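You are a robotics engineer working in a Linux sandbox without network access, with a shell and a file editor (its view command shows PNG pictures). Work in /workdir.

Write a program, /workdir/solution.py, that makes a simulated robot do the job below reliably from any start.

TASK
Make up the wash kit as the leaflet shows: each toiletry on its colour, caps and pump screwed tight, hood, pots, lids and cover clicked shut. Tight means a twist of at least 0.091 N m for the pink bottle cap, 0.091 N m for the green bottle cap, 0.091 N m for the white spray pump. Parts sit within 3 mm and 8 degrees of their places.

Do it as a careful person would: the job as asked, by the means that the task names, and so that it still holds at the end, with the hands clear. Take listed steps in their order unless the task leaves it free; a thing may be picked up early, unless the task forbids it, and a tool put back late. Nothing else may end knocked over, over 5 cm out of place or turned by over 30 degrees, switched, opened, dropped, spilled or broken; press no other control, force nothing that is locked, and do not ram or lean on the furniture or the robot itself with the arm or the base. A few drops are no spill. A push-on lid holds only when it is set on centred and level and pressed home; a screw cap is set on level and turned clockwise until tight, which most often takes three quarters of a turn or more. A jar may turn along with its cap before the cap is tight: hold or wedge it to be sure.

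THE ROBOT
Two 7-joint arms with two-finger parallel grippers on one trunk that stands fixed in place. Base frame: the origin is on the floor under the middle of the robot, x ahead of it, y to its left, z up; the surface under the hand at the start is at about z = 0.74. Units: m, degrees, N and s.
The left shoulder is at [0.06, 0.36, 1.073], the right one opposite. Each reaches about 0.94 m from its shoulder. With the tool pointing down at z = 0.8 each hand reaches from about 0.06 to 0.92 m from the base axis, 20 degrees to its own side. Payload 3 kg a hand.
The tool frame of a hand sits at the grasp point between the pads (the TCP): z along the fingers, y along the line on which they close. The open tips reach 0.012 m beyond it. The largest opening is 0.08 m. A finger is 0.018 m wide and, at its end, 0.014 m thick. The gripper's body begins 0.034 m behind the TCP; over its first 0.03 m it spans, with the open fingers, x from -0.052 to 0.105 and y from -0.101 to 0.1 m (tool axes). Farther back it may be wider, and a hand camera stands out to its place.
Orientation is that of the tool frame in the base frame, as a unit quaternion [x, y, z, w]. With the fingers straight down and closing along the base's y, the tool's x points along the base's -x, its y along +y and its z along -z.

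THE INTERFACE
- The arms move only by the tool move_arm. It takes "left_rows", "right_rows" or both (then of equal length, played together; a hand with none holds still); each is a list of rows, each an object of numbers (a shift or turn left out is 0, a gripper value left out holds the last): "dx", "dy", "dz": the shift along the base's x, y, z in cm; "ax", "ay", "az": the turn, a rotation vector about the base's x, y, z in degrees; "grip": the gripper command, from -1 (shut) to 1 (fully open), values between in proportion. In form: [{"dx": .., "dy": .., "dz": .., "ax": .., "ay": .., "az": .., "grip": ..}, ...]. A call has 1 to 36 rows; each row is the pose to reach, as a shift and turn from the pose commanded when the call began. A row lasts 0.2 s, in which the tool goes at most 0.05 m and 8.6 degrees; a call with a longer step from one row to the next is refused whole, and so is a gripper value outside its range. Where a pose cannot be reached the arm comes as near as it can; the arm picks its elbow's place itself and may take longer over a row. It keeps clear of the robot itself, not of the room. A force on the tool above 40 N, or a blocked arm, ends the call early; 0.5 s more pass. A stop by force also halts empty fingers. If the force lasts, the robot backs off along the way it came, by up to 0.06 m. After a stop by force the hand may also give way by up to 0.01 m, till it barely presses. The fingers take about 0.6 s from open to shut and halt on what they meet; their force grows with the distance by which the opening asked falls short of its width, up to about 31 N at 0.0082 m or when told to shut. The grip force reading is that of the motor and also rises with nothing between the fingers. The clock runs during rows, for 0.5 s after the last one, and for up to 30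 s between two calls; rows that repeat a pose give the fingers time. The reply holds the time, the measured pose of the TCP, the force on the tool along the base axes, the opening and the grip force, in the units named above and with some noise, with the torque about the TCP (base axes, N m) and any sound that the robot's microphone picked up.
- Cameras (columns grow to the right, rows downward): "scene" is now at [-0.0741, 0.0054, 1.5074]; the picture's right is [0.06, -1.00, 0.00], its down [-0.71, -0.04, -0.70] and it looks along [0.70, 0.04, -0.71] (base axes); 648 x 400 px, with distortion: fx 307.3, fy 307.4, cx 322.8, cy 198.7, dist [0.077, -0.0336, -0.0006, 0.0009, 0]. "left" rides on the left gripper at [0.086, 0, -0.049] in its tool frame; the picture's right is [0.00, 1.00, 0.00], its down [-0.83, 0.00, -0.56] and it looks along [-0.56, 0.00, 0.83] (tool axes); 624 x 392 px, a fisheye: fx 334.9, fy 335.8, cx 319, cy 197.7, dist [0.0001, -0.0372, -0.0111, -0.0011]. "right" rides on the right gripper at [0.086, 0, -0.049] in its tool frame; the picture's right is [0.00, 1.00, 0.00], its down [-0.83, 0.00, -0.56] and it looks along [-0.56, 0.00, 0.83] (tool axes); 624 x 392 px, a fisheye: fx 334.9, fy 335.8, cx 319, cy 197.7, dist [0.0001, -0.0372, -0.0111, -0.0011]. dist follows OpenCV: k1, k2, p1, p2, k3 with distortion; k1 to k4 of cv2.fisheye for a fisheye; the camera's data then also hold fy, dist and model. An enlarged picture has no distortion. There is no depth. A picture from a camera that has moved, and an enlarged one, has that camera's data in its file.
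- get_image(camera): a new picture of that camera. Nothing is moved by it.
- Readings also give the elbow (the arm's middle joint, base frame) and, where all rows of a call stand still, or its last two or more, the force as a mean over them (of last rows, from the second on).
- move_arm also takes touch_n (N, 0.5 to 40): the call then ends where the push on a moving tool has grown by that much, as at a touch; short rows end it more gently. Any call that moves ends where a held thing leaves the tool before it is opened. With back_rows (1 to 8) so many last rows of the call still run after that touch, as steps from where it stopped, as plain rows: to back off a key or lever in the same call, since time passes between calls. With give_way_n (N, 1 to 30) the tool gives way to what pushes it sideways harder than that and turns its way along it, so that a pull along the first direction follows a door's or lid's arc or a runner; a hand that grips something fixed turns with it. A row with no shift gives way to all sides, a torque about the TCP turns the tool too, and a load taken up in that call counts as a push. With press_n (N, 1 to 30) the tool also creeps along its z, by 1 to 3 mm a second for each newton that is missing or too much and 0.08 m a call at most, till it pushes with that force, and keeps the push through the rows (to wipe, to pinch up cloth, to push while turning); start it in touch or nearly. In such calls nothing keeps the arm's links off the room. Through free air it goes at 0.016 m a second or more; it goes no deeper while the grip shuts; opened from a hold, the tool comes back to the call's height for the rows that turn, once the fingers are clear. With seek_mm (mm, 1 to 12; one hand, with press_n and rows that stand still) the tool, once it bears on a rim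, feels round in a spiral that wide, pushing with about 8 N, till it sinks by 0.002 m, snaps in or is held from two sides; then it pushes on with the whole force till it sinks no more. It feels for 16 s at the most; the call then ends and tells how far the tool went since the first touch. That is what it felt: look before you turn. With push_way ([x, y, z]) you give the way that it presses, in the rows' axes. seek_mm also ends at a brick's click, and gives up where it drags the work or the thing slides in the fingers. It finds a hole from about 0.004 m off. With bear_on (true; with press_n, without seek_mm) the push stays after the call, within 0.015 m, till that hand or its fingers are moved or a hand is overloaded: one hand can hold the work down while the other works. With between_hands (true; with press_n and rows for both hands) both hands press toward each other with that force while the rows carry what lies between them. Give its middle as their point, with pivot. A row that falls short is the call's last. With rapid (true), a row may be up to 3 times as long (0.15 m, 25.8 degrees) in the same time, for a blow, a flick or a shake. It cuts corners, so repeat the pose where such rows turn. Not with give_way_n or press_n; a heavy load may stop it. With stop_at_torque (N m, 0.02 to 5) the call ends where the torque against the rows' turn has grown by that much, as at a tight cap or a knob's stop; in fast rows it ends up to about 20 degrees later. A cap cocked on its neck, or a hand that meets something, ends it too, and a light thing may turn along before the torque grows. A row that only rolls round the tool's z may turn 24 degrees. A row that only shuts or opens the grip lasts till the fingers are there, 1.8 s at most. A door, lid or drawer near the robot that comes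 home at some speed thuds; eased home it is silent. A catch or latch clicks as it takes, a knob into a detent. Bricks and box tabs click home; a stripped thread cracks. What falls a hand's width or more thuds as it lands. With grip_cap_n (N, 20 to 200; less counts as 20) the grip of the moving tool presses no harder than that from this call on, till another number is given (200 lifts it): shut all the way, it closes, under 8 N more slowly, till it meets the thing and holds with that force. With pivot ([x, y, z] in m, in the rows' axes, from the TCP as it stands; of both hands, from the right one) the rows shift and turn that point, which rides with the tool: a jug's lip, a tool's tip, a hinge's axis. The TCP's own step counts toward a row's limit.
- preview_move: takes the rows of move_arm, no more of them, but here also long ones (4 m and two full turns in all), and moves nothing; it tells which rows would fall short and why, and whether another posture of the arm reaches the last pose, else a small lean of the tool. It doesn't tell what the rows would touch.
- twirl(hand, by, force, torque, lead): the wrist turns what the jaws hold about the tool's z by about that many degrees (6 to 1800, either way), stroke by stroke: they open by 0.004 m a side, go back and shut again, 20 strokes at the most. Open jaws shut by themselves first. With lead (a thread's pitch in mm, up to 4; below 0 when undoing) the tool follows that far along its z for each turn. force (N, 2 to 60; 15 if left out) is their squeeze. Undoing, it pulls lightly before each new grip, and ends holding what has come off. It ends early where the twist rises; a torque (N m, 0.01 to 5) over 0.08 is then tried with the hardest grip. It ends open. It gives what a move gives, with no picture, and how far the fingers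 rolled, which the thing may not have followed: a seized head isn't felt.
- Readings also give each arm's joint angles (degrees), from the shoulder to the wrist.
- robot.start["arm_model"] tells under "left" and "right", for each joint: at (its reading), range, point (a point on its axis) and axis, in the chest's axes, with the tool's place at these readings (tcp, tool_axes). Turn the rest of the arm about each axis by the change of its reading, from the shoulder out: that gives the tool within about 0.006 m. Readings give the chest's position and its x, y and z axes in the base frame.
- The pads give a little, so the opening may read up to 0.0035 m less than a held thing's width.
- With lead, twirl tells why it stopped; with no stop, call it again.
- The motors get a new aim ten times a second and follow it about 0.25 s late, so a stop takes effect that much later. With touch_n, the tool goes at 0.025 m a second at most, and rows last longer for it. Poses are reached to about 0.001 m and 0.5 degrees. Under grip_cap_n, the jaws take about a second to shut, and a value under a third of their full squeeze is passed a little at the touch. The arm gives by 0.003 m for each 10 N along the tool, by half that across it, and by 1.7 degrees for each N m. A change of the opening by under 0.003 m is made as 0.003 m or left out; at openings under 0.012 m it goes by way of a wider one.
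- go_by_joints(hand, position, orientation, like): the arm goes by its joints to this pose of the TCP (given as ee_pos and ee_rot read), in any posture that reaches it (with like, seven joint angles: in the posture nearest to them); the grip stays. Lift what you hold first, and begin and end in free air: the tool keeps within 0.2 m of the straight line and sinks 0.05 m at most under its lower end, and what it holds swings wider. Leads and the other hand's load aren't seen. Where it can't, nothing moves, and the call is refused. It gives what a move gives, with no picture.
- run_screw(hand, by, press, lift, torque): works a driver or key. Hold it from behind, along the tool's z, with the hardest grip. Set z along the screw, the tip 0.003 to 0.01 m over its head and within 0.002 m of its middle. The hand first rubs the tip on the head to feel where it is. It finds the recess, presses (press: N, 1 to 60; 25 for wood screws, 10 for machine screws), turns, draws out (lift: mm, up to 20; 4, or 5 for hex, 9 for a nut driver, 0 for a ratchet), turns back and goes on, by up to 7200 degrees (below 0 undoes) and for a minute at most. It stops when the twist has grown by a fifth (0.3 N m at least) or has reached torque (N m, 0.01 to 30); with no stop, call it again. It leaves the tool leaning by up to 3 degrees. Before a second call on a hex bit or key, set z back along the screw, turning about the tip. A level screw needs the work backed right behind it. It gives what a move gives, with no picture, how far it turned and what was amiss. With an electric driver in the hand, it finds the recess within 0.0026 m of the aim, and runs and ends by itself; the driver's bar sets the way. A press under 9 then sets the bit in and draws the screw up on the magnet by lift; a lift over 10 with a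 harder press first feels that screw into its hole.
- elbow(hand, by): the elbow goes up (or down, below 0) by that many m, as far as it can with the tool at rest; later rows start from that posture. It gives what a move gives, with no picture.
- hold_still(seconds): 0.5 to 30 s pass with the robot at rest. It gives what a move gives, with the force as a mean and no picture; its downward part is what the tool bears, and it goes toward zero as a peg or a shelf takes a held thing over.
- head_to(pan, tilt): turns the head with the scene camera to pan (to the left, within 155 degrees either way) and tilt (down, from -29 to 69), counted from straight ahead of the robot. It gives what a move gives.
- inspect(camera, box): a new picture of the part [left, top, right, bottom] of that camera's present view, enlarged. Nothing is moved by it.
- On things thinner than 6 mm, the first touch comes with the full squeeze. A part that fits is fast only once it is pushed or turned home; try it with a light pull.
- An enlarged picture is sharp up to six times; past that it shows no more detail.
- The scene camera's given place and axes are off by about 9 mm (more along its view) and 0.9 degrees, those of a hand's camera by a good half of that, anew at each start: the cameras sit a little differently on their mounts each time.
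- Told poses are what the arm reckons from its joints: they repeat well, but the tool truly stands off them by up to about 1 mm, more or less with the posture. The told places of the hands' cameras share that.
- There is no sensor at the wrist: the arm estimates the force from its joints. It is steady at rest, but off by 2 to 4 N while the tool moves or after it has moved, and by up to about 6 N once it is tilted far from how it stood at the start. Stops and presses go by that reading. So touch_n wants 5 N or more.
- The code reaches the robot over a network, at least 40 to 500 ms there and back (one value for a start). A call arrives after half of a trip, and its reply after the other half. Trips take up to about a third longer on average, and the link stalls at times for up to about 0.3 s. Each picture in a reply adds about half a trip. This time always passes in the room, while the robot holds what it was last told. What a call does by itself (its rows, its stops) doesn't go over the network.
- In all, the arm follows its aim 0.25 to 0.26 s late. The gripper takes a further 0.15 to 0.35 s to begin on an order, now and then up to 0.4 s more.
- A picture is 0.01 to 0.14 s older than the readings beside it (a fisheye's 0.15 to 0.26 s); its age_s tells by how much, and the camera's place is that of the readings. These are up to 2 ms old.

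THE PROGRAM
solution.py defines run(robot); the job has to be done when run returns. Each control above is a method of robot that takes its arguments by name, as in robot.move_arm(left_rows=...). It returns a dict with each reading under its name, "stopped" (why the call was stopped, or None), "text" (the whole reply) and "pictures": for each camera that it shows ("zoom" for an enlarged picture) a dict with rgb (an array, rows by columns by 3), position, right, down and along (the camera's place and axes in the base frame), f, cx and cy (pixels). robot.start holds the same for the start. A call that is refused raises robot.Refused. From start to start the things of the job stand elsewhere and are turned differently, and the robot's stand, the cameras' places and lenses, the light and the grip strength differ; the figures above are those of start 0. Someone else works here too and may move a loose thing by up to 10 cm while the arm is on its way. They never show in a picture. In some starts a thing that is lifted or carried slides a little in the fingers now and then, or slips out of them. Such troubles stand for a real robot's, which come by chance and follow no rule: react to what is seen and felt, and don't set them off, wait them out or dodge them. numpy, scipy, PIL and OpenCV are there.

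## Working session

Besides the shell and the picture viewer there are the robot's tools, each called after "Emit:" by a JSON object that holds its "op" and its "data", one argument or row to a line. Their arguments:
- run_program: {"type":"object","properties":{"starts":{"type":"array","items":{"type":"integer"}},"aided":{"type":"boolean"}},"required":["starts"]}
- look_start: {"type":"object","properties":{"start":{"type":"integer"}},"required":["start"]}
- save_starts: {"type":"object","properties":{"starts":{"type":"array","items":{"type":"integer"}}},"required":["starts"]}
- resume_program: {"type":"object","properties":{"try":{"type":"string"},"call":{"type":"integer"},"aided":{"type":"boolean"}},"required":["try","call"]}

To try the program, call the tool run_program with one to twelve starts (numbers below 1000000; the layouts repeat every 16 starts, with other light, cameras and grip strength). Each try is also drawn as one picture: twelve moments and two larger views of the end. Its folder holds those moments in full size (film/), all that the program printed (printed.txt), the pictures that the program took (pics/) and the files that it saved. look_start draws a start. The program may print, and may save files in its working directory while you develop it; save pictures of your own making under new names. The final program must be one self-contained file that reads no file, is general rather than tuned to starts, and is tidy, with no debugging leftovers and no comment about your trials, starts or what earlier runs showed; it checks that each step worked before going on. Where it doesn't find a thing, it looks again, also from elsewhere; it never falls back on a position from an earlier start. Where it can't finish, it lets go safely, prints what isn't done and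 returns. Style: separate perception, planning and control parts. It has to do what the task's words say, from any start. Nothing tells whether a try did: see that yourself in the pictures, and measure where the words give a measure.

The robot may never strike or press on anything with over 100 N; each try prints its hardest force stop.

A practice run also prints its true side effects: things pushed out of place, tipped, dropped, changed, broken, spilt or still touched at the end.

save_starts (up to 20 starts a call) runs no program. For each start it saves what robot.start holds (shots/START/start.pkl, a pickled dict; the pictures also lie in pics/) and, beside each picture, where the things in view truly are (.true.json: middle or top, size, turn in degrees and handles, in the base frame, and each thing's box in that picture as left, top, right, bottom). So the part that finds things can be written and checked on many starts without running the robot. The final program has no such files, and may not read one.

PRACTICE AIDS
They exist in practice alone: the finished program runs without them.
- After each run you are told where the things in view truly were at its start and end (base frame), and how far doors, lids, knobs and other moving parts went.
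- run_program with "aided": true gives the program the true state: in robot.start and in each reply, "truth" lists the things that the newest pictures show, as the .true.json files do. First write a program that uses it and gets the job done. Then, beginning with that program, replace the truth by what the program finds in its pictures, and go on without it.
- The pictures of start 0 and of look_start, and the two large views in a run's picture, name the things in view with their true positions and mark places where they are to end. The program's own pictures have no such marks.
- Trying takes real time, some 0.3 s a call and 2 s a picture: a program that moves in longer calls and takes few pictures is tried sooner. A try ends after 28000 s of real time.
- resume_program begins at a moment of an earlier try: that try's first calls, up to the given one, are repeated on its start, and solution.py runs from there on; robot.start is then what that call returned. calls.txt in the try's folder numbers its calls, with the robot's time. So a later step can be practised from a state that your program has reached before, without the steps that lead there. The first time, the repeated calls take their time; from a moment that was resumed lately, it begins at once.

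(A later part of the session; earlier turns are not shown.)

```bash
cd /workdir; sed -n 1,330p src/3_planning.py
```

```text
# ======================================================================================
# Planning
# ======================================================================================

DOWN = np.diag([-1.0, 1.0, -1.0])
TIP, FINGER_HALF = 13.0, 9.0
CAMERA_PLACE, CAMERA_SLANT = np.array([86.0, 0.0, -49.0]), 34.06
CLEAR_HEIGHT, SINKING = NOMINAL_TABLE + 240, 55.0
UPPER_ARM, FOREARM, WRIST_OFFSET, HAND_LENGTH = 326.6, 392.8, 88.0, 207.0
BODY = np.array([  # boxes in the tool's frame, for y > 0: x from, to; y from, to; z from, to
    (-19, 19, -102, 102, -48, -34), (-24, 24, -102, 102, -66, -48), (-32, 32, -102, 102, -126, -66),
    (-53, -24, -21, 21, -77, -39), (72, 110, -15, 15, -86, -46), (24, 91, -7, 7, -104, -68),
    (-48, 48, -48, 48, -280, -100)], float)
FINGER = np.array([(-9, 9, 0, 14, -7, 8), (-10.5, 10.5, 0, 20, -16, -7), (-10.5, 10.5, 0, 26.5, -35, -16)], float)
BODY_POINTS = surface([block(z0, z1, (x1 - x0) / 2, y1, ((x0 + x1) / 2, 0)) for x0, x1, _, y1, z0, z1 in BODY], 10)


def attitude(heading, pitch=0.0):
    """The tool's axes. At heading 0 the camera is on the robot's side; pitch turns the fingers away from it."""
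    return turn("ZY", (heading, -pitch)) @ DOWN


def heading_of(tool):
    return yaw_of(tool[:3, :3] @ DOWN)


def hand_boxes(opening):
    return np.vstack([BODY, FINGER + np.array([0, 0, 1, 1, 0, 0]) * opening / 2])


def finger_points(opening, step=1.5):
    boxes = FINGER + np.array([0, 0, 1, 1, 0, 0]) * opening / 2
    points = surface([block(z0, z1 + (TIP - z1) * (z1 > 0), x1, (y1 - y0) / 2, (0, (y0 + y1) / 2)) for _, x1, y0, y1, z0, z1 in boxes], step)
    return np.vstack([points, points * (1, -1, 1)])


def box_gaps(points, boxes):
    """The distance of each point to the nearest box; below 0 inside one."""
    gaps = np.maximum(boxes[:, 0::2] - points[:, None], points[:, None] - boxes[:, 1::2])
    return (np.linalg.norm(np.maximum(gaps, 0), axis=2) + np.minimum(gaps.max(axis=2), 0)).min(axis=1)


class Reach:
    """What an arm can do, with its elbow up."""

    def __init__(self, sign):
        self.sign, self.shoulder = sign, np.array([60.0, 360.0 * sign, 1073.0])

    def bearing(self, place):
        return np.degrees(np.arctan2(*(place - self.shoulder)[1::-1]))

    def posture(self, tool):
        """How far the wrist is from the shoulder, its roll from mid-range, its bend, and the forearm's roll."""
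        axis = tool[:3, 2]
        hinge = tool[:3, 3] - HAND_LENGTH * axis - self.shoulder
        across = np.r_[hinge[:2], 0] / np.linalg.norm(hinge[:2])
        for _ in range(5):
            wrist = hinge - WRIST_OFFSET * across
            span, level = np.linalg.norm(wrist), np.linalg.norm(wrist[:2])
            corner = np.arccos(min(1.0, (span ** 2 + FOREARM ** 2 - UPPER_ARM ** 2) / (2 * span * FOREARM)))
            slope = np.arctan2(wrist[2], level) - corner - np.radians(12)
            forearm = np.r_[np.cos(slope) * wrist[:2] / level, np.sin(slope)]
            aside = forearm - (forearm @ axis) * axis
            across = across + 2 * aside / np.linalg.norm(aside)
            across = across - (across @ axis) * axis
            across /= np.linalg.norm(across)
        roll = np.degrees(np.arctan2(across @ tool[:3, 1], -across @ tool[:3, 0]))
        outward = np.arctan2(axis[1] * forearm[0] - axis[0] * forearm[1], (axis @ forearm) * forearm[2] - axis[2])
        return span, wrap(roll - 45 * self.sign), np.degrees(np.arcsin(np.linalg.norm(aside))), np.degrees(outward)

    def cost(self, tool):
        """How awkward a pose is. Far across the middle the other arm is in the way."""
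        span, roll, bend, outward = self.posture(tool)
        across = -self.sign * tool[1, 3]
        strains = np.array([(span - 680) / 34, (abs(roll) - 100) / 50, (25 - bend) / 16, (abs(outward) - 85) / 60, (across - 250) / 90])
        return 3 * (np.maximum(strains, 0) ** 2).sum() if strains.max() <= 1 else np.inf

    def passes(self, start, end):
        """Whether the wrist can follow a straight move."""
        return all(self.cost(tool) < np.inf for tool in self.between(start, end, np.linspace(0, 1, 2 + int(self.sweep(start, end)[1] / 5))))

    def unwound(self, tool):
        """The tool's heading, counted the way that the wrist turns to get there, and its lean about x and y."""
        near = self.bearing(tool[:3, 3]) - self.posture(tool)[1] - 45 * self.sign
        lean = np.array([tool[1, 2], -tool[0, 2]]) / np.sinc(np.arccos(min(1, -tool[2, 2])) / np.pi)
        return np.r_[near + wrap(heading_of(tool) - near), np.degrees(lean)]

    def between(self, start, end, fractions):
        first, last = self.unwound(start), self.unwound(end)
        steps = [(start[:3, 3] + f * (end - start)[:3, 3], first + f * (last - first)) for f in fractions]
        return [twist((*place, *lean, 0)) @ make_pose(rotation=attitude(heading)) for place, (heading, *lean) in steps]

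    def sweep(self, start, end):
        """The length of a move, and the angle that it turns."""
        turned = self.unwound(end) - self.unwound(start)
        return distance(start, end), abs(turned[0]) + np.linalg.norm(turned[1:])

    def paced(self, line, speed):
        """Poses, one for each row, that go along a line of poses, ease in and out, and sink slowly where they may meet something."""
        def duration(start, end):
            length, angle = self.sweep(start, end)
            sunk = min(start[2, 3], CLEAR_HEIGHT) - min(end[2, 3], CLEAR_HEIGHT)
            return max(length / speed * 5, sunk / SINKING * 5, angle / 7.5) + 1e-6

        rows = np.cumsum([0, *map(duration, line, line[1:])])
        count = int(np.ceil(rows[-1] + 1.05)) if rows[-1] > 0.002 else 0
        pace = np.minimum(np.minimum(np.arange(1, count + 1), np.arange(count, 0, -1)), 2.0)
        at = np.interp(np.cumsum(pace) / max(pace.sum(), 1) * rows[-1], rows, np.arange(len(line)))
        return [self.between(line[k], line[k + 1], [f - k])[0] for k, f in zip(np.minimum(at, len(line) - 2).astype(int), at)]


class Obstacles:
    """Points on things, and the table."""

    def __init__(self, points, table):
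        self.points, self.table = points, table

    def near(self, place, radius):
        return Obstacles(self.points[np.linalg.norm(self.points[:, :2] - place[:2], axis=1) < radius], self.table)

    def gap(self, frame, boxes, enough=30.0):
        """How far boxes in a frame (mirrored in its y) are from the nearest thing."""
        up = frame[2, :3] * (1, -np.sign(frame[2, 1]), 1)
        lowest = frame[2, 3] + np.minimum(boxes[:, 0::2] * up, boxes[:, 1::2] * up).sum(axis=1).min()
        local = apply(inverse(frame), self.points[self.points[:, 2] > lowest - enough])
        local[:, 1] = abs(local[:, 1])
        local = local[((local > boxes[:, 0::2].min(axis=0) - enough) & (local < boxes[:, 1::2].max(axis=0) + enough)).all(axis=1)]
        return min(box_gaps(local, boxes).min(initial=enough), lowest - self.table)

    def hand_gap(self, tool, opening, lifts=(0,), enough=8.0):
        """The least room round the hand as it comes straight down to a pose."""
        boxes, least = hand_boxes(opening), enough
        for lift in lifts:
            least = min(least, self.gap(raised(tool, lift), boxes, enough))
            if least < 0:
                break
        return least

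    def relief(self, margin):
        """A function that tells how high things stand within a margin of places, (x, y)."""
        def cells(places):
            return tuple(np.clip((places[..., k] - low) / 4, 0, 399).astype(int) for k, low in enumerate((0, -800)))

        heights = np.full((400, 400), self.table, np.float32)
        np.maximum.at(heights, cells(self.points), self.points[:, 2])
        heights = cv2.dilate(heights, cv2.getStructuringElement(cv2.MORPH_ELLIPSE, (margin // 2 + 1,) * 2))
        return lambda places: heights[cells(places)]

    def shade(self, eye, points):
        """The share of the points that cannot be seen from a place."""
        rays = points - eye
        lengths = np.linalg.norm(rays, axis=1)
        along = (self.points - eye) @ (rays / lengths[:, None]).T
        aside = ((self.points - eye) ** 2).sum(axis=1)[:, None] - along ** 2
        return ((aside < 9) & (along > 0) & (along < lengths - 5)).any(axis=0).mean()


def cheapest(options, cost, most=1):
    """The best of (least cost, option) pairs by a further cost, which is worked out only where it can matter."""
    best = []
    for least, option in sorted(options, key=lambda pair: pair[0]):
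        if least == np.inf or len(best) >= most and least >= best[most - 1][0]:
            break
        best = sorted(best + [(least + cost(option), option)], key=lambda pair: pair[0])
    return [pair for pair in best[:most] if pair[0] < np.inf]


def room_cost(gap, wanted=6.0, least=0.5):
    return 12 * ramp(gap, wanted, 0) ** 2 if gap >= least else np.inf


def viewpoint(target, heading, slant, span):
    """The tool's pose at which its camera looks at a point, slant degrees off the vertical."""
    axes = attitude(heading, slant - CAMERA_SLANT)
    along = np.array([-np.sin(np.radians(CAMERA_SLANT)), 0, np.cos(np.radians(CAMERA_SLANT))])
    return make_pose(target - axes @ (span * along + CAMERA_PLACE), axes)


def plan_look(reach, obstacles, points, heading, slant, span, screens=None, wanted=None):
    """A free pose, near the one asked for, that faces the points and sees the wanted ones past the screens."""
    target, wanted = (points.min(axis=0) + points.max(axis=0)) / 2, points if wanted is None else wanted
    obstacles, screens = obstacles.near(target, span + 250), (screens or obstacles).near(target, span)
    options = []
    for swing, lean, farther in itertools.product(range(-180, 180, 20), (0, -12, 10, 22), (0, 35, 80)):
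        tool = viewpoint(target, heading + swing, slant + lean, span + farther)
        options.append((abs(swing) / 40 + abs(lean) / 12 + farther / 50 + reach.cost(tool), tool))

    def cost(tool):
        return (room_cost(obstacles.hand_gap(tool, 80, enough=18), 18, 10)
                + 8 * screens.shade(apply(tool, CAMERA_PLACE), wanted[::max(1, len(wanted) // 16)]))

    best = cheapest(options, cost)
    if not best:
        raise NoViewpoint("there is no place to look from")
    return best[0][1]


def plan_way(reach, obstacles, start, end, opening, margin=12.0):
    """Up, across and down with an empty hand. One that goes far stays above anything that may stand on the table."""
    def clear(tool):
        return obstacles.hand_gap(tool, opening, enough=margin) >= margin

    length, angle = reach.sweep(start, end)
    if offset(start, end) > 150:
        obstacles = Obstacles(obstacles.points, obstacles.table + TUBE.height)
    fractions = np.linspace(0, 1, int(max(length / 20, angle / 10)) + 2)
    low = min(start[2, 3], end[2, 3])
    for height in np.arange(low, low + 330, 10):
        corners = [raised(pose, max(height - pose[2, 3], 0)) for pose in (start, end)]
        if all(map(clear, corners)) and all(map(clear, reach.between(*corners, fractions))):
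            return corners + [end]
    raise Trouble("there is no free way")


SLIDE = 22.0  # how far a load may slide down in the fingers and still be held
SWERVES = [np.zeros(2)] + [far * turn("z", angle)[:2, 0] for far in (110, 230) for angle in range(0, 360, 45)]


def plan_carry(reach, obstacles, start, end, opening, load):
    """Up, along a curve and down with a load, given as points in the tool's frame. The curve keeps it low
    and over the bare table as far as it can."""
    def profile(places):
        steps = np.linalg.norm(np.gradient(places, axis=0), axis=1)
        needed = (near(places[:, None] + swept[..., :2]) + SLIDE + 5 - swept[..., 2]).max(axis=1)
        needed[[0, -1]] = np.maximum(needed[[0, -1]] + (6, 0), (start[2, 3], end[2, 3]))
        heights = (needed - 1.5 * abs(steps.cumsum() - steps.cumsum()[:, None])).max(axis=1)
        lengths = np.maximum(np.hypot(steps, np.gradient(heights)), 3 * angle / len(places))
        lengths[[0, -1]] += 0.4 * (heights[[0, -1]] - (start[2, 3], end[2, 3]))
        risks = (0.25 + ramp(heights + underside[:, 2] - obstacles.table, 10, 80) + 3 * ramp(places[:, 0], 570, 520)
                 + 1.2 * (around(places + underside[:, :2]) > obstacles.table + 5))
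        return lengths @ risks if steps.max() < 16 else np.inf, np.c_[places, heights]

    def tools(line):
        return [make_pose(place, axes) for place, axes in zip(line, rotations)]

    length, angle = reach.sweep(start, end)
    along = np.linspace(0, 1, int(min(8 + length / 5 + angle / 5, 90)))[:, None]
    rotations = np.array([tool[:3, :3] for tool in reach.between(start, end, along[:, 0])])
    swept = np.vstack([BODY_POINTS, finger_points(opening, 7), load[::4]]).astype(np.float32) @ rotations.transpose(0, 2, 1).astype(np.float32)
    underside = np.c_[rotations[:, :2] @ load.mean(axis=0), (rotations[:, 2] @ load.T).min(axis=1)]
    near, around = obstacles.relief(20), obstacles.relief(36)
    straight = start[:2, 3] + along * (end - start)[:2, 3]
    curves = [straight + 3 * along * (1 - along) * ((1 - along) * first + along * last) for first in SWERVES for last in SWERVES]
    _, line = cheapest([profile(curve.astype(np.float32)) for curve in curves],
                       lambda line: 10 * np.minimum([reach.cost(tool) for tool in tools(line)[::4]], 50).sum())[0]
    return tools(line)[0], tools(line), end


@dataclass
class Hold:
    """A way to take a thing. spots: where the fingertips come down to, in its own frame; turns: headings
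    of the hand in that frame; drop: how far above its seat it has to be let go for the fingers to fit;
    grope: how much deeper the fingers go, so that they surely bear on what is round a thing that stands out little."""
    width: float
    spots: tuple
    turns: tuple = (0,)
    pitches: tuple = (0,)
    drop: float = 0.0
    play: float = 14.0
    squeeze: float = 5.5
    release: float = 7.0
    risk: float = 0.0
    grope: float = 0.0


ANY_TURN = tuple(range(0, 360, 15))
LEANS = (0, 15, -15, 25, -25, 35, -35, 45, -45)
WALL_HOLDS = [Hold(3, ((0, -53.5, 16), (-54, -53.5, 16), (54, -53.5, 16)), (0, 180), (0, 15, -15), play=16),
              Hold(3, ((-80.5, -27, 16), (80.5, -27, 16), (-80.5, 27, 16), (80.5, 27, 16)), (90, 270), (0, 15, -15), play=16)]
RACK_HOLDS = [Hold(4, ((0, 0, 8),), (0, 180), (0, 15, -15))]
HOLDS = {
    **{SHAPES[f"{colour} bottle"]: [Hold(20, ((0, 0, 63.5),), ANY_TURN, (0, 15, -15, 25, -25))] for colour in ("pink", "green", "blue")},
    **{SHAPES[f"{colour} cap"]: [Hold(27.4, ((0, 0, 6),), squeeze=10)] for colour in ("pink", "green")},
    SHAPES["hood"]: [Hold(23.6, ((0, 0, 7),))],
    SHAPES["orange pot"]: [Hold(43, ((0, 0, 15),), pitches=LEANS, drop=6, squeeze=4)],
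    SHAPES["purple pot"]: [Hold(43, ((0, 0, 9),), pitches=LEANS, squeeze=4)],
    SHAPES["pot lid"]: [Hold(43.4, ((0, 0, 2.5),), pitches=LEANS)],
    NOZZLE: [Hold(20, ((0, 0, 7),)), Hold(20, ((0, 0, 6.5),), pitches=LEANS[1:7], risk=5)],
    PUMP: [Hold(27.4, ((0, 0, 56),), squeeze=10)],
    HOLDER: [Hold(40.6, ((0, 0, 10),), pitches=LEANS, drop=11)],
    SOAP: [Hold(32.8, ((0, 0, 12.5),), pitches=LEANS, drop=6.5)]
    + [Hold(32.8, ((-side * back, 0, z),), pitches=(side * lean,), drop=19 - z)
       for side in (1, -1) for lean, back, z in ((15, 16, 9), (25, 16, 7), (35, 14, 7))],
    SOAP_LID: [Hold(45.5, ((-side * back, 0, 7.3),), pitches=(side * 15, side * 22), drop=5, squeeze=3, release=0, risk=1.5 * (back - 19))
               for side in (1, -1) for back in (19, 20.5, 22, 23.5, 25)],
    TUBE: [Hold(2.5, ((0, 0, 83),), (0, 180), (0, 15, -15), play=20)],
    COVER: [Hold(14.5, ((0, 0, 100.5),), play=20, squeeze=10), Hold(58, ((0, 0, 100.5),), (90,), LEANS[1:], squeeze=10)],
    LONG_DIVIDER: [Hold(4, ((0, 0, 8), (14, 0, 8), (-14, 0, 8)), pitches=(0, 15, -15))],
    SHORT_DIVIDER: [Hold(4, ((-15, 0, 8), (15, 0, 8), (-30, 0, 8), (30, 0, 8)), pitches=(0, 15, -15))],
}
TABLE_HOLDS = {  # what may stand far off can also be taken across its corners
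    SOAP: [Hold(32.8, ((0, 0, 8),), pitches=LEANS)],
    SOAP_LID: [Hold(46.2, ((0, 0, 6),), pitches=LEANS), Hold(57, ((0, 0, 6),), (45,), LEANS, risk=3)],
    COVER: HOLDS[COVER] + [Hold(59, ((0, 0, 100.5),), (77, 90, 103), LEANS + (55, -55), squeeze=10, risk=3)],
}
APPROACH = (0, 12, 25, 40, 60, 85)
PAD_SPOTS = ((0, 3), (0, 8), (5, 8), (-5, 8))  # x and z in the tool's frame
GROPE = 2.5
MEETING = (620, 0, 920)  # where one hand passes a thing to the other
ROOM_FOR_SOAP_LID = upright(-3.2, 3.2)  # the pots wait there, off the middle of their cell


@dataclass
class Transfer:
    """grasp: the tool in the thing's frame; spins: the turns about its axis that are applied at its source and goal."""
    hold: Hold
    grasp: np.ndarray
    spins: tuple


def table_holds(shape):
    """The holds by which a thing is moved about on the open table."""
    return TABLE_HOLDS.get(shape) or [replace(hold, drop=0, pitches=LEANS) for hold in HOLDS[shape]]


def fingertips_at(point, heading, pitch):
    """The tool's pose at which the lowest edge of the fingers is at a point."""
    axes = attitude(heading, pitch)
    corner = axes @ (FINGER_HALF * np.sign(pitch), 0, TIP)
    contact = axes @ (0.7 * FINGER_HALF * np.clip(pitch / 25, -1, 1), 0, TIP)
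    return make_pose(point - np.r_[contact[:2], corner[2]], axes)


def best_spin(reach, obstacles, pose, period, grasp, opening, like=None):
    """Of the turns that leave a thing looking the same, the one at which a grasp is easiest, after its cost.
    like: a pose of the tool from which it should not have to turn far."""
    def tool(spin):
        return pose @ upright(yaw=spin) @ grasp

    def turning(spin):
```

```bash
cd /workdir; sed -n 330,720p src/3_planning.py
```

```text
    def turning(spin):
        return abs(wrap(heading_of(tool(spin)) - reach.bearing(pose[:3, 3]))) / 200 if like is None else reach.sweep(like, tool(spin))[1] / 90

    options = [(reach.cost(tool(spin)) + turning(spin), spin) for spin in range(0, 360, period or 15)]
    best = cheapest(options, lambda spin: room_cost(obstacles.hand_gap(tool(spin), opening, APPROACH)))
    return best[0] if best else (np.inf, 0)


def plan_transfers(reach, obstacles, source, goal, period, holds, most):
    """Ways to take a thing from one pose to another, each after its cost, best first."""
    options = [(abs(pitch) / 15 + hold.drop / 5 + hold.risk + k / 2, Transfer(hold, fingertips_at(np.array(spot), heading, pitch), ()))
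               for hold in holds for k, spot in enumerate(hold.spots) for heading in hold.turns for pitch in hold.pitches]
    at_source, at_goal = obstacles.near(source[:3, 3], 330), obstacles.near(goal[:3, 3], 330)

    def cost(way):
        put = best_spin(reach, at_goal, raised(goal, way.hold.drop), period, way.grasp, way.hold.width + way.hold.release)
        if put[0] == np.inf:
            return np.inf
        take = best_spin(reach, at_source, source, period, way.grasp, way.hold.width + way.hold.play, goal @ upright(yaw=put[1]) @ way.grasp)
        way.spins = take[1], put[1]
        return take[0] + put[0] + (period > 0 and take[1] != put[1])

    return cheapest(options, cost, most)


def taking_cost(reach, obstacles, tool, opening):
    """The cost of coming down to a pose with the very tips of the fingers clear."""
    cost = reach.cost(tool)
    if cost == np.inf or obstacles.hand_gap(tool @ upright(z=TIP - FINGER[0, 5]), opening) < 0.3:
        return np.inf
    return cost + room_cost(obstacles.hand_gap(tool, opening, APPROACH), 4, 0.8) / 3


def fallen_grasps(reach, obstacles, shape, pose):
    """Ways, each after its cost, to take a fallen thing with the fingers closing level and square to its axis."""
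    sides = sorted(range(0, 360, shape.period or 10), key=lambda side: abs((pose @ upright(yaw=side))[2, 1]))
    sides = [90, 270] if shape is TUBE else range(0, 360, shape.period or 30) if abs(pose[2, 2]) > 0.99 else sides[:2]
    obstacles, ways = obstacles.near(pose[:3, 3], 330), []
    for side, (height, width), pitch, (x, z) in itertools.product(sides, FALLS[shape].waists, range(0, 360, 6), PAD_SPOTS):
        grasp = upright(z=height, yaw=side) @ make_pose(rotation=attitude(0, pitch)) @ upright(-x, 0, -z)
        if (pose @ grasp)[2, 2] < -0.4 and box_gaps(apply(inverse(grasp), shape.points[::5]), BODY).min() > 1.5:
            for play in (14, 6):
                cost = taking_cost(reach, obstacles, pose @ grasp, width + play) + (abs(x) + z) / 6 + (14 - play) / 3
                if cost < np.inf:
                    widest = np.ptp(apply(inverse(grasp), shape.points)[:, 1])
                    ways.append((cost, side, Transfer(Hold(width, (), play=play, squeeze=4.5, release=widest + 8 - width), grasp, (0, 0))))
                    break
    return sorted(ways, key=lambda way: way[0])


def plan_righting(reach, obstacles, shape, pose, spots):
    """Ways to turn a fallen thing onto its foot at one of some spots, or onto its side if it is upside down:
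    (transfer, goal), best first. The hand turns about the line on which its fingers close."""
    def cost(option):
        way, lean, spot = option["way"], option["lean"], option["spot"]
        room, option["spin"] = best_spin(reach, obstacles, raised(spot, way.hold.drop), 0, lean @ way.grasp,
                                         way.hold.width + way.hold.release, pose @ way.grasp)
        put = spot @ upright(yaw=option["spin"]) @ lean @ way.grasp
        return room if room < np.inf and reach.passes(pose @ way.grasp, put) else np.inf

    fall, table, options = FALLS[shape], Obstacles(np.zeros((0, 3)), obstacles.table), []
    obstacles = obstacles.near(pose[:3, 3], 600)
    tilts, slack = ((0,), fall.steady) if tilt_of(pose) < 125 else ((fall.tilts[0], -fall.tilts[0]), 16)
    for least, side, way in fallen_grasps(reach, obstacles, shape, pose):
        for tilt, left in itertools.product(tilts, (0, 0.5, -0.5, 1, -1) if slack else (0,)):
            lean = resting(shape, turn("zy", (-side, tilt + left * slack)))
            tool = spots[0] @ lean @ way.grasp
            drop = max(0, 0.4 * fall.drop - table.hand_gap(tool @ upright(z=TIP - FINGER[0, 5]), 0))
            if drop < fall.drop and tool[2, 2] < -0.3:
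                dropping = replace(way, hold=replace(way.hold, drop=drop))
                options += [(least + 3 * abs(left) + 4 * drop / fall.drop + k, dict(way=dropping, lean=lean, spot=spot))
                            for k, spot in enumerate(spots)]
    best = cheapest(sorted(options, key=lambda option: option[0])[:300], cost, 6)
    return [(option["way"], option["spot"] @ upright(yaw=option["spin"]) @ option["lean"]) for _, option in best]


def plan_laying(reach, obstacles, shape, pose, spots, seats):
    """Ways to move a fallen thing, as it lies, to one of some spots from which it can be righted at one of some seats."""
    tilt, grasps = min(FALLS[shape].tilts, key=lambda tilt: abs(tilt - tilt_of(pose))), fallen_grasps(reach, obstacles, shape, pose)
    for spot, yaw in itertools.product(spots if grasps else [], (90, 135, 45, 180, -90, 0)):
        frame, near = upright(*spot[:3, 3], yaw * reach.sign), obstacles.near(spot[:3, 3], 330)
        goals = [(way, frame @ resting(shape, turn("zy", (flip - side, tilt)))) for _, side, way in grasps[:150] for flip in (0, 180)]
        ways = cheapest([(k / 30 + 4 * tilt_of(DOWN @ (goal @ way.grasp)[:3, :3]) / 45, (way, goal)) for k, (way, goal) in enumerate(goals)
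                         if (goal @ way.grasp)[2, 2] < -0.5],
                        lambda option: taking_cost(reach, near, option[1] @ option[0].grasp, option[0].hold.width + option[0].hold.release))
        for _, (way, goal) in ways:
            if ((offset(goal, pose) > 25 or goal[:3, 2] @ pose[:3, 2] < 0.95) and Obstacles(near.points, -np.inf).gap(goal, shape.box) > 8
                    and reach.passes(pose @ way.grasp, goal @ way.grasp) and plan_righting(reach, obstacles, shape, goal, seats)):
                yield way, goal


def pinched(points):
    """The middle and width of what the fingers would close on, of points in the tool's frame; None if it would slip out."""
    inside, around = (points[(abs(points[:, 0]) < FINGER_HALF + more) & (points[:, 2] < TIP + more)] for more in (-1.2, 0.8))
    if not len(inside) or np.ptp(around[:, 1]) > min(np.ptp(inside[:, 1]) + 0.4, 62):
        return None
    low, high = inside[:, 1].min(), inside[:, 1].max()
    first, second = (inside[abs(inside[:, 1] - side) < 0.5][:, ::2] for side in (low, high))
    apart = np.maximum(first.min(axis=0), second.min(axis=0)) - np.minimum(first.max(axis=0), second.max(axis=0))
    return ((low + high) / 2, high - low) if apart.max() < 0.2 * (high - low) else None


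def plan_lifting(reach, obstacles, shape, pose, spots):
    """Ways to pinch whatever stands out of a thing that is hemmed in, and to lay it down at one of some spots."""
    def cost(way):
        tool = pose @ way.grasp
        if box_gaps(apply(inverse(way.grasp), shape.points[::5]), BODY).min() < 1.5:
            return np.inf
        return taking_cost(reach, near, tool, way.hold.width + way.hold.play)

    points, middle = apply(pose, surface(shape.pieces + shape.others, 1.3)), apply(pose, shape.middle)
    near, options = obstacles.near(middle, 330), []
    square = [np.degrees(np.arctan2(y, x)) + k for x, y, z in pose[:3, :3].T if abs(z) < 0.9 for k in range(0, 360, 90)]
    shifts = [along for along in (0, 8, -8, 18, -18, 30, -30, 50, -50) if abs(along) < shape.radius]
    for heading, along in itertools.product(square + list(range(0, 360, 15)), shifts):
        way = turn("z", heading)[:, 0]
        strip = points[abs((points - middle) @ way - along) < 24]
        top = strip[abs((strip - middle) @ way - along) < 6, 2].max(initial=0)
        for pitch, depth in itertools.product((0, 15, -15, 30, -30), (2.3, 3, 4.5, 7, 11, 16, 22)):
            tool = fingertips_at(np.r_[(middle + along * way)[:2], top - depth], heading, pitch)
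            pinch = pinched(apply(inverse(tool), strip))
            for play in (12, 5) if pinch and pinch[1] > FALLS[shape].narrowest else ():
                hold = Hold(pinch[1], (), play=play, squeeze=4.5, grope=GROPE * (depth < 5))
                options.append((20 / depth + abs(pitch) / 15 + abs(along) / 15 + 12 / play, Transfer(hold, inverse(pose) @ tool @ upright(y=pinch[0]), (0, 0))))
    lean = resting(shape, pose[:3, :3])
    for (_, way), spot in itertools.product(cheapest(options, cost, 6), spots):
        place = upright(*spot[:2, 3], obstacles.table)
        way.hold.drop = max(0, 2 - Obstacles(np.zeros((0, 3)), obstacles.table).hand_gap(place @ lean @ way.grasp @ upright(z=TIP - FINGER[0, 5]), 0))
        room, spin = best_spin(reach, obstacles.near(place[:3, 3], 330), raised(place, way.hold.drop), 0, lean @ way.grasp,
                               way.hold.width + way.hold.release, pose @ way.grasp)
        goal = place @ upright(yaw=spin) @ lean
        if room < np.inf and offset(goal, pose) > 25 and Obstacles(obstacles.points, -np.inf).gap(goal, shape.box) > 8:
            yield way, goal


def edge_grasps(reach, obstacles, shape, pose):
    """Ways, each after its cost, to pinch a divider that lies flat by its edges, towards one end."""
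    obstacles, half_length = obstacles.near(pose[:3, 3], 380), shape.box[0, 1]
    for face, end, inset, heading, pitch, play in itertools.product((90, -90), (1, -1), (10, 20, 28), (0, 180), (0, 12, -12), (14, 6)):
        grasp = make_pose((end * (half_length - inset), 0, shape.middle[2]), turn("x", face)) @ fingertips_at(np.array([0, 0, -1.6]), heading, pitch)
        if (pose @ grasp)[2, 2] < -0.5:
            cost = taking_cost(reach, obstacles, raised(pose @ grasp, 2), shape.height + play) + abs(pitch) / 4 + (14 - play) / 3
            if cost < np.inf:
                yield cost, Transfer(Hold(shape.height, (), play=play, squeeze=8, release=16, grope=GROPE), grasp, (0, 0))


def plan_handover(giver, taker, obstacles, shape, pose):
    """Ways for one hand to pinch a flat divider and to hold it out so that the other can take it by its faces:
    (the giver's transfer, the pose in which the hands meet, the taker's transfer), best first."""
    def cost(option):
        pinch, _, way = option
        hand = Obstacles(apply(pinch.grasp, np.vstack([BODY_POINTS, finger_points(shape.height + 16, 5)])), -np.inf)
        return room_cost(hand.hand_gap(way.grasp, way.hold.width + way.hold.play, APPROACH, 14), 14, 6)

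    takes = [(abs(pitch) / 15 + abs(x) / 25, Transfer(HOLDS[shape][0], fingertips_at(np.array([x, 0, 8]), heading, pitch), (0, 0)))
             for x, heading, pitch in itertools.product((0, 25, -25, 40, -40), (0, 180), (0, 15, -15))]
    options = []
    for (least, pinch), yaw, lean in itertools.product(edge_grasps(giver, obstacles, shape, pose), (0, 20, -20, 180, 160, 200), (45, -45)):
        meeting = upright(*MEETING, yaw) @ make_pose(rotation=turn("x", lean))
        if meeting[1, 2] * taker.sign > 0 and (meeting @ pinch.grasp)[2, 2] < -0.5:
            least += giver.cost(meeting @ pinch.grasp) + abs(wrap(yaw, 180)) / 40
            options += [(least + more + taker.cost(meeting @ way.grasp), (pinch, meeting, way)) for more, way in takes
                        if way.grasp[0, 3] * pinch.grasp[0, 3] <= 0]
    return [option for _, option in cheapest(options, cost, 12)]


def setting_down(reach, obstacles, spots, way, like):
    """The poses, at some spots, in which a divider that is held can be stood on the table."""
    for spot in spots:
        cost, spin = best_spin(reach, obstacles.near(spot[:3, 3], 330), spot, 180, way.grasp, way.hold.width + way.hold.play, like)
        if cost < 8:
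            yield spot @ upright(yaw=spin)


def way_in(shape, goal, entry):
    """The poses through which a thing goes down to a seat. A divider enters one end first, and is leaned on that end."""
    if shape not in DIVIDERS or not entry:
        return [raised(goal, entry + 3)]
    steps = ((-1.7, -5, -16), (-1.7, 5, -6), (0.7, 5.5, -5), (1, 6.5, 6.5), (0.3, 9, 9))
    return [goal @ twist((shift, 0, entry - (first + last) / 2, 0, np.degrees((first - last) / 2 / shape.box[0, 1]), 0))
            for shift, first, last in steps]


def plan_push(reach, obstacles, top, opening):
    """The tool's poses, best first, at which its fingertips bear on a point."""
    options = []
    for heading, pitch in itertools.product(range(0, 360, 15), (0, 15, -15, 25, -25, 35, -35, 45, -45)):
        axes = attitude(heading, pitch)
        tool = make_pose(top - axes @ (FINGER_HALF * np.sign(pitch), 0, TIP), axes)
        options.append((reach.cost(tool) + abs(pitch) / 15 + abs(wrap(heading - reach.bearing(top))) / 200, tool))
    obstacles = obstacles.near(top, 330)
    return [tool for _, tool in cheapest(options, lambda tool: room_cost(obstacles.hand_gap(tool, opening, (-3, 12, 25, 40, 60))), 8)]


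BEARINGS = np.array([np.cos(np.radians(np.arange(0, 360, 2))), np.sin(np.radians(np.arange(0, 360, 2)))])
TABLE_TOP = (rectangle(0, 200, 590, (730, 0))[:, :2] @ BEARINGS).max(axis=0)
HAND_ROOM = 80.0


def footprint(shape, *poses):
    """How far a thing, swept through poses, reaches along each bearing."""
    return np.max([(apply(pose, shape.points)[:, :2] @ BEARINGS).max(axis=0) for pose in poses], axis=0)


def floor_gap(first, second):
    """The distance between footprints; below 0 where they overlap."""
    return (-first - np.roll(second, BEARINGS.shape[1] // 2, axis=-1)).max(axis=-1)


def free_spots(reach, shape, pose, footprints, most=10):
    """Poses on the table, well apart, at which a thing stands clear of all others; those that are near and roomy come first."""
    grid = np.array(list(itertools.product(range(550, 860, 10), reach.sign * np.arange(-160, 560, 10))), float)
    shifts, stretch = grid - pose[:2, 3], np.maximum(np.linalg.norm(grid - reach.shoulder[:2], axis=1) - 700, 0)
    prints = footprint(shape, pose) + shifts @ BEARINGS
    gaps = np.min([floor_gap(prints, other) for other in footprints], axis=0) * ((prints - TABLE_TOP).max(axis=1) < 0)
    costs = np.linalg.norm(shifts, axis=1) - 3 * np.minimum(gaps, 80) + 4 * stretch
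    chosen = []
    for k in np.argsort(costs):
        if len(chosen) < most and gaps[k] > 12 and stretch[k] < 90 and all(np.linalg.norm(shifts[k] - other) > 35 for other in chosen):
            chosen.append(shifts[k])
    return [upright(*shift) @ pose for shift in chosen]


def plan_drawing(reach, obstacles, shape, pose, footprints):
    """Ways to draw a thing out into the open with the fingertips on its top: the tool's first and last pose, best first."""
    points, own = apply(pose, shape.points), footprint(shape, pose)
    waist = apply(pose, (0, 0, 61) if shape is PUMP else shape.middle)
    top = points[np.argmax(points[:, 2] - 0.5 * np.linalg.norm(points[:, :2] - waist[:2], axis=1))]
    tools = plan_push(reach, obstacles, top, 0)
    for spot in free_spots(reach, shape, pose, footprints, 40):
        shift = upright(*(spot - pose)[:2, 3] * 60 / max(offset(spot, pose), 60))
        swept = footprint(shape, pose, shift @ pose)
        if offset(spot, pose) > 25 and all(floor_gap(swept, other) > min(floor_gap(own, other), 5) - 2 for other in footprints):
            for tool in tools:
                if min(obstacles.hand_gap(way, 0) for way in reach.between(tool, shift @ tool, (0.3, 0.6, 1))) > 1:
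                    yield tool, shift @ tool


def rack_goal(reach, rack, leaflet):
    """Where the rack has to be drawn for the long divider, its farthest, to be in reach and clear of the leaflet."""
    for pull in range(0, 150, 5):
        goal = rack @ upright(y=-pull)
        tool = goal @ fingertips_at(apply(BOARDS["rack"]["long divider"], (0, 0, 8)), 0, 0)
        if reach.posture(tool)[0] < 706 and leaflet.hand_gap(tool, 20) > 7:
            break
    return goal


def case_goal(reaches, case, fixed, loose, reserved):
    """A pose near the case's own at which both hands reach all of it, with few things in the way."""
    def strain(pose):
        spans = [reach.posture(fingertips_at(apply(pose, (*CELLS[cell], 70)), 0, 0))[0]
                 for reach, cell in zip(reaches, ("blue", "pink"))]
        return sum(12 * ramp(span, 675, 715) ** 2 + 100 * (span > 708) for span in spans) + (wrap(yaw_of(pose) + 90) / 15) ** 2

    def hindrance(pose):
        swept = footprint(CASE, case, pose)
        if min(floor_gap(footprint(CASE, pose), other) for other in fixed + [reserved]) < 12:
            return np.inf
        return (sum(np.inf for other in fixed if floor_gap(swept, other) < 3)
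                + sum(2 for other in loose if floor_gap(swept, other) < 8))

    options = [(strain(case) - 2, case)]
    for x, y, yaw in itertools.product(range(630, 720, 10), range(-45, 46, 15), range(-104, -75, 7)):
        pose = upright(x, y, case[2, 3], yaw)
        options.append((strain(pose) + offset(pose, case) / 60 + abs(wrap(yaw - yaw_of(case))) / 40, pose))
    best = cheapest(options, hindrance)
    return best[0][1] if best else case


def levelled(shape, pose):
    """The pose of a lying thing, rolled about its length so that two of its sides are level, if that is a small change."""
    if shape in DIVIDERS:
        roll = wrap(np.degrees(np.arctan2(pose[2, 2], pose[2, 1])), 180)
        return pose @ twist((*shape.middle, roll, 0, 0)) @ upright(*-shape.middle) if abs(roll) < 9 else pose
    roll = wrap(np.degrees(np.arctan2(pose[2, 1], pose[2, 0])), 90)
    return pose @ upright(yaw=roll) if abs(pose[2, 2]) < 0.99 and (abs(roll) < 14 or not shape.period) else pose


FALLEN = "fallen"  # the base of a part that lies anyhow


class World:
    """Where the things are, and which sits on which."""

    def __init__(self):
        self.poses, self.bases, self.scenery = {}, {}, np.zeros((0, 3))

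    def is_packed(self, name):
        return name in FITTINGS and self.bases.get(name) == FITTINGS[name].base

    def has_fallen(self, name):
        return self.bases.get(name) == FALLEN

    def is_lying(self, name):
        return self.has_fallen(name) and tilt_of(self.poses[name]) > (25 if SHAPES[name] in DIVIDERS else 12)

    def loose(self):
        """The parts that stand on the table by themselves."""
        return [name for name in FITTINGS if not self.bases.get(name)]

    def free_standing(self):
        """The things that can be moved by themselves; a board shows by a part on it."""
        return ["case", *self.loose(), *(part for board in BOARDS for part in self.riders(board)[-1:])]

    def foot(self, name):
        """The lowest part of the stack that a part belongs to."""
        return self.foot(self.bases[name]) if self.bases.get(name) in FITTINGS else name

    def riders(self, name):
        return [rider for part, base in self.bases.items() if base == name for rider in (part, *self.riders(part))]

    def stack(self, name):
        return [self.foot(name), *self.riders(self.foot(name))]

    def put(self, name, pose):
        """Moves a thing, with all that is fixed to it or sits on it. The soap does not turn its holder with it."""
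        if name == "soap" and self.is_packed(name):
            pose = upright(*pose[:3, 3], yaw_of(self.poses[name]))
        change = pose @ inverse(self.poses.setdefault(name, pose))
        for part in self.stack(name):
            self.poses[part] = righted(change @ self.poses[part])

    def height(self, name):
        """How far above the table a thing stands."""
        if self.is_packed(name):
            return self.height(self.bases[name]) + FITTINGS[name].seat[2, 3]
        return BOARDS[self.bases[name]][name][2, 3] if self.bases.get(name) in BOARDS else 0.0

    def standing(self, name, table):
        pose = self.poses[name]
        return upright(*pose[:2, 3], table + self.height(name), yaw_of(pose))

    def seat(self, name):
        """Where a part belongs, as its base stands now."""
        base = FITTINGS[name].base
        yaw = yaw_of(self.poses[base if SHAPES[base].period else "case"])
        if base != "case" and SHAPES[base].period:
            yaw = yaw_of(self.poses["case"]) + wrap(yaw - yaw_of(self.poses["case"]), SHAPES[base].period)
        return upright(*self.poses[base][:3, 3], yaw) @ FITTINGS[name].seat

    def aim(self, name):
        """Where a part is let down. The soap lid has to pass its cell's rim too, so it goes halfway to that cell's middle."""
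        seat = self.seat(name)
        if name != "soap lid":
            return seat
        cell = self.seat("soap holder")
        return upright(*(seat + cell)[:2, 3] / 2, seat[2, 3], yaw_of(seat + cell))

    def is_seat(self, name, pose):
        """Whether a part that is seen in a pose is in its place, if not yet fastened."""
        fitting, shape = FITTINGS[name], SHAPES[name]
        if tilt_of(pose) > 12 or fitting.base != "case" and not self.is_packed(fitting.base):
            return False
        error = inverse(self.seat(name)) @ pose
        if shape in DIVIDERS:
            return abs(apply(error, np.outer(shape.box[0, :2], (1, 0, 0)))[:, 1:]).max() < 2.8
        askew = wrap(yaw_of(error), shape.period) if shape.period and shape is not TUBE else 0
        return np.linalg.norm(error[:2, 3]) < 6 and abs(askew) < 12 and error[2, 3] < fitting.rest + 6

    def is_askew_on_seat(self, name):
        middle = upright(*SHAPES[name].middle)
        return tilt_of(self.poses[name]) < 45 and distance(self.poses[name] @ middle, self.seat(name) @ middle) < 22

    def place_of(self, name, pose, table):
        """The pose and base that go with a part that is seen after a fall."""
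        fitting, shape = FITTINGS[name], SHAPES[name]
        if self.is_seat(name, pose):
            return (righted(pose) if fitting.base == "case" and not fitting.rest else self.seat(name)), fitting.base
        if tilt_of(pose) < 6 and pose[2, 3] - table < 2.5:
            return righted(pose, shape.middle[2]) @ upright(yaw=180 * (shape is TUBE and yaw_of(pose) > 0)), None
        return levelled(shape, pose), FALLEN

    def gap_to_case(self, name):
        return floor_gap(footprint(SHAPES[name], self.poses[name]), footprint(CASE, self.poses["case"]))

    def is_taken(self, name, pose):
        """Whether most of a part, in a pose, would lie within another one, along the cover's rim or behind the leaflet's foot."""
        points = apply(pose, SHAPES[name].points)
        x, y, _ = points.mean(axis=0)
        return self.scenery[abs(self.scenery[:, 1] - y) < 15, 0].min(initial=np.inf) < x or any(
            np.median(box_gaps(apply(inverse(self.poses[other]), points), SHAPES[other].box)) < (8 if other == "cover" else 2)
            for other in FITTINGS if other in self.poses and other != name)

    def cloud(self, *without):
        return np.vstack([self.scenery] + [apply(pose, SHAPES[name].points) for name, pose in self.poses.items() if name not in without])

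    def footprints(self, *without):
        return {name: footprint(SHAPES[name], pose) for name, pose in self.poses.items() if name not in without}
```

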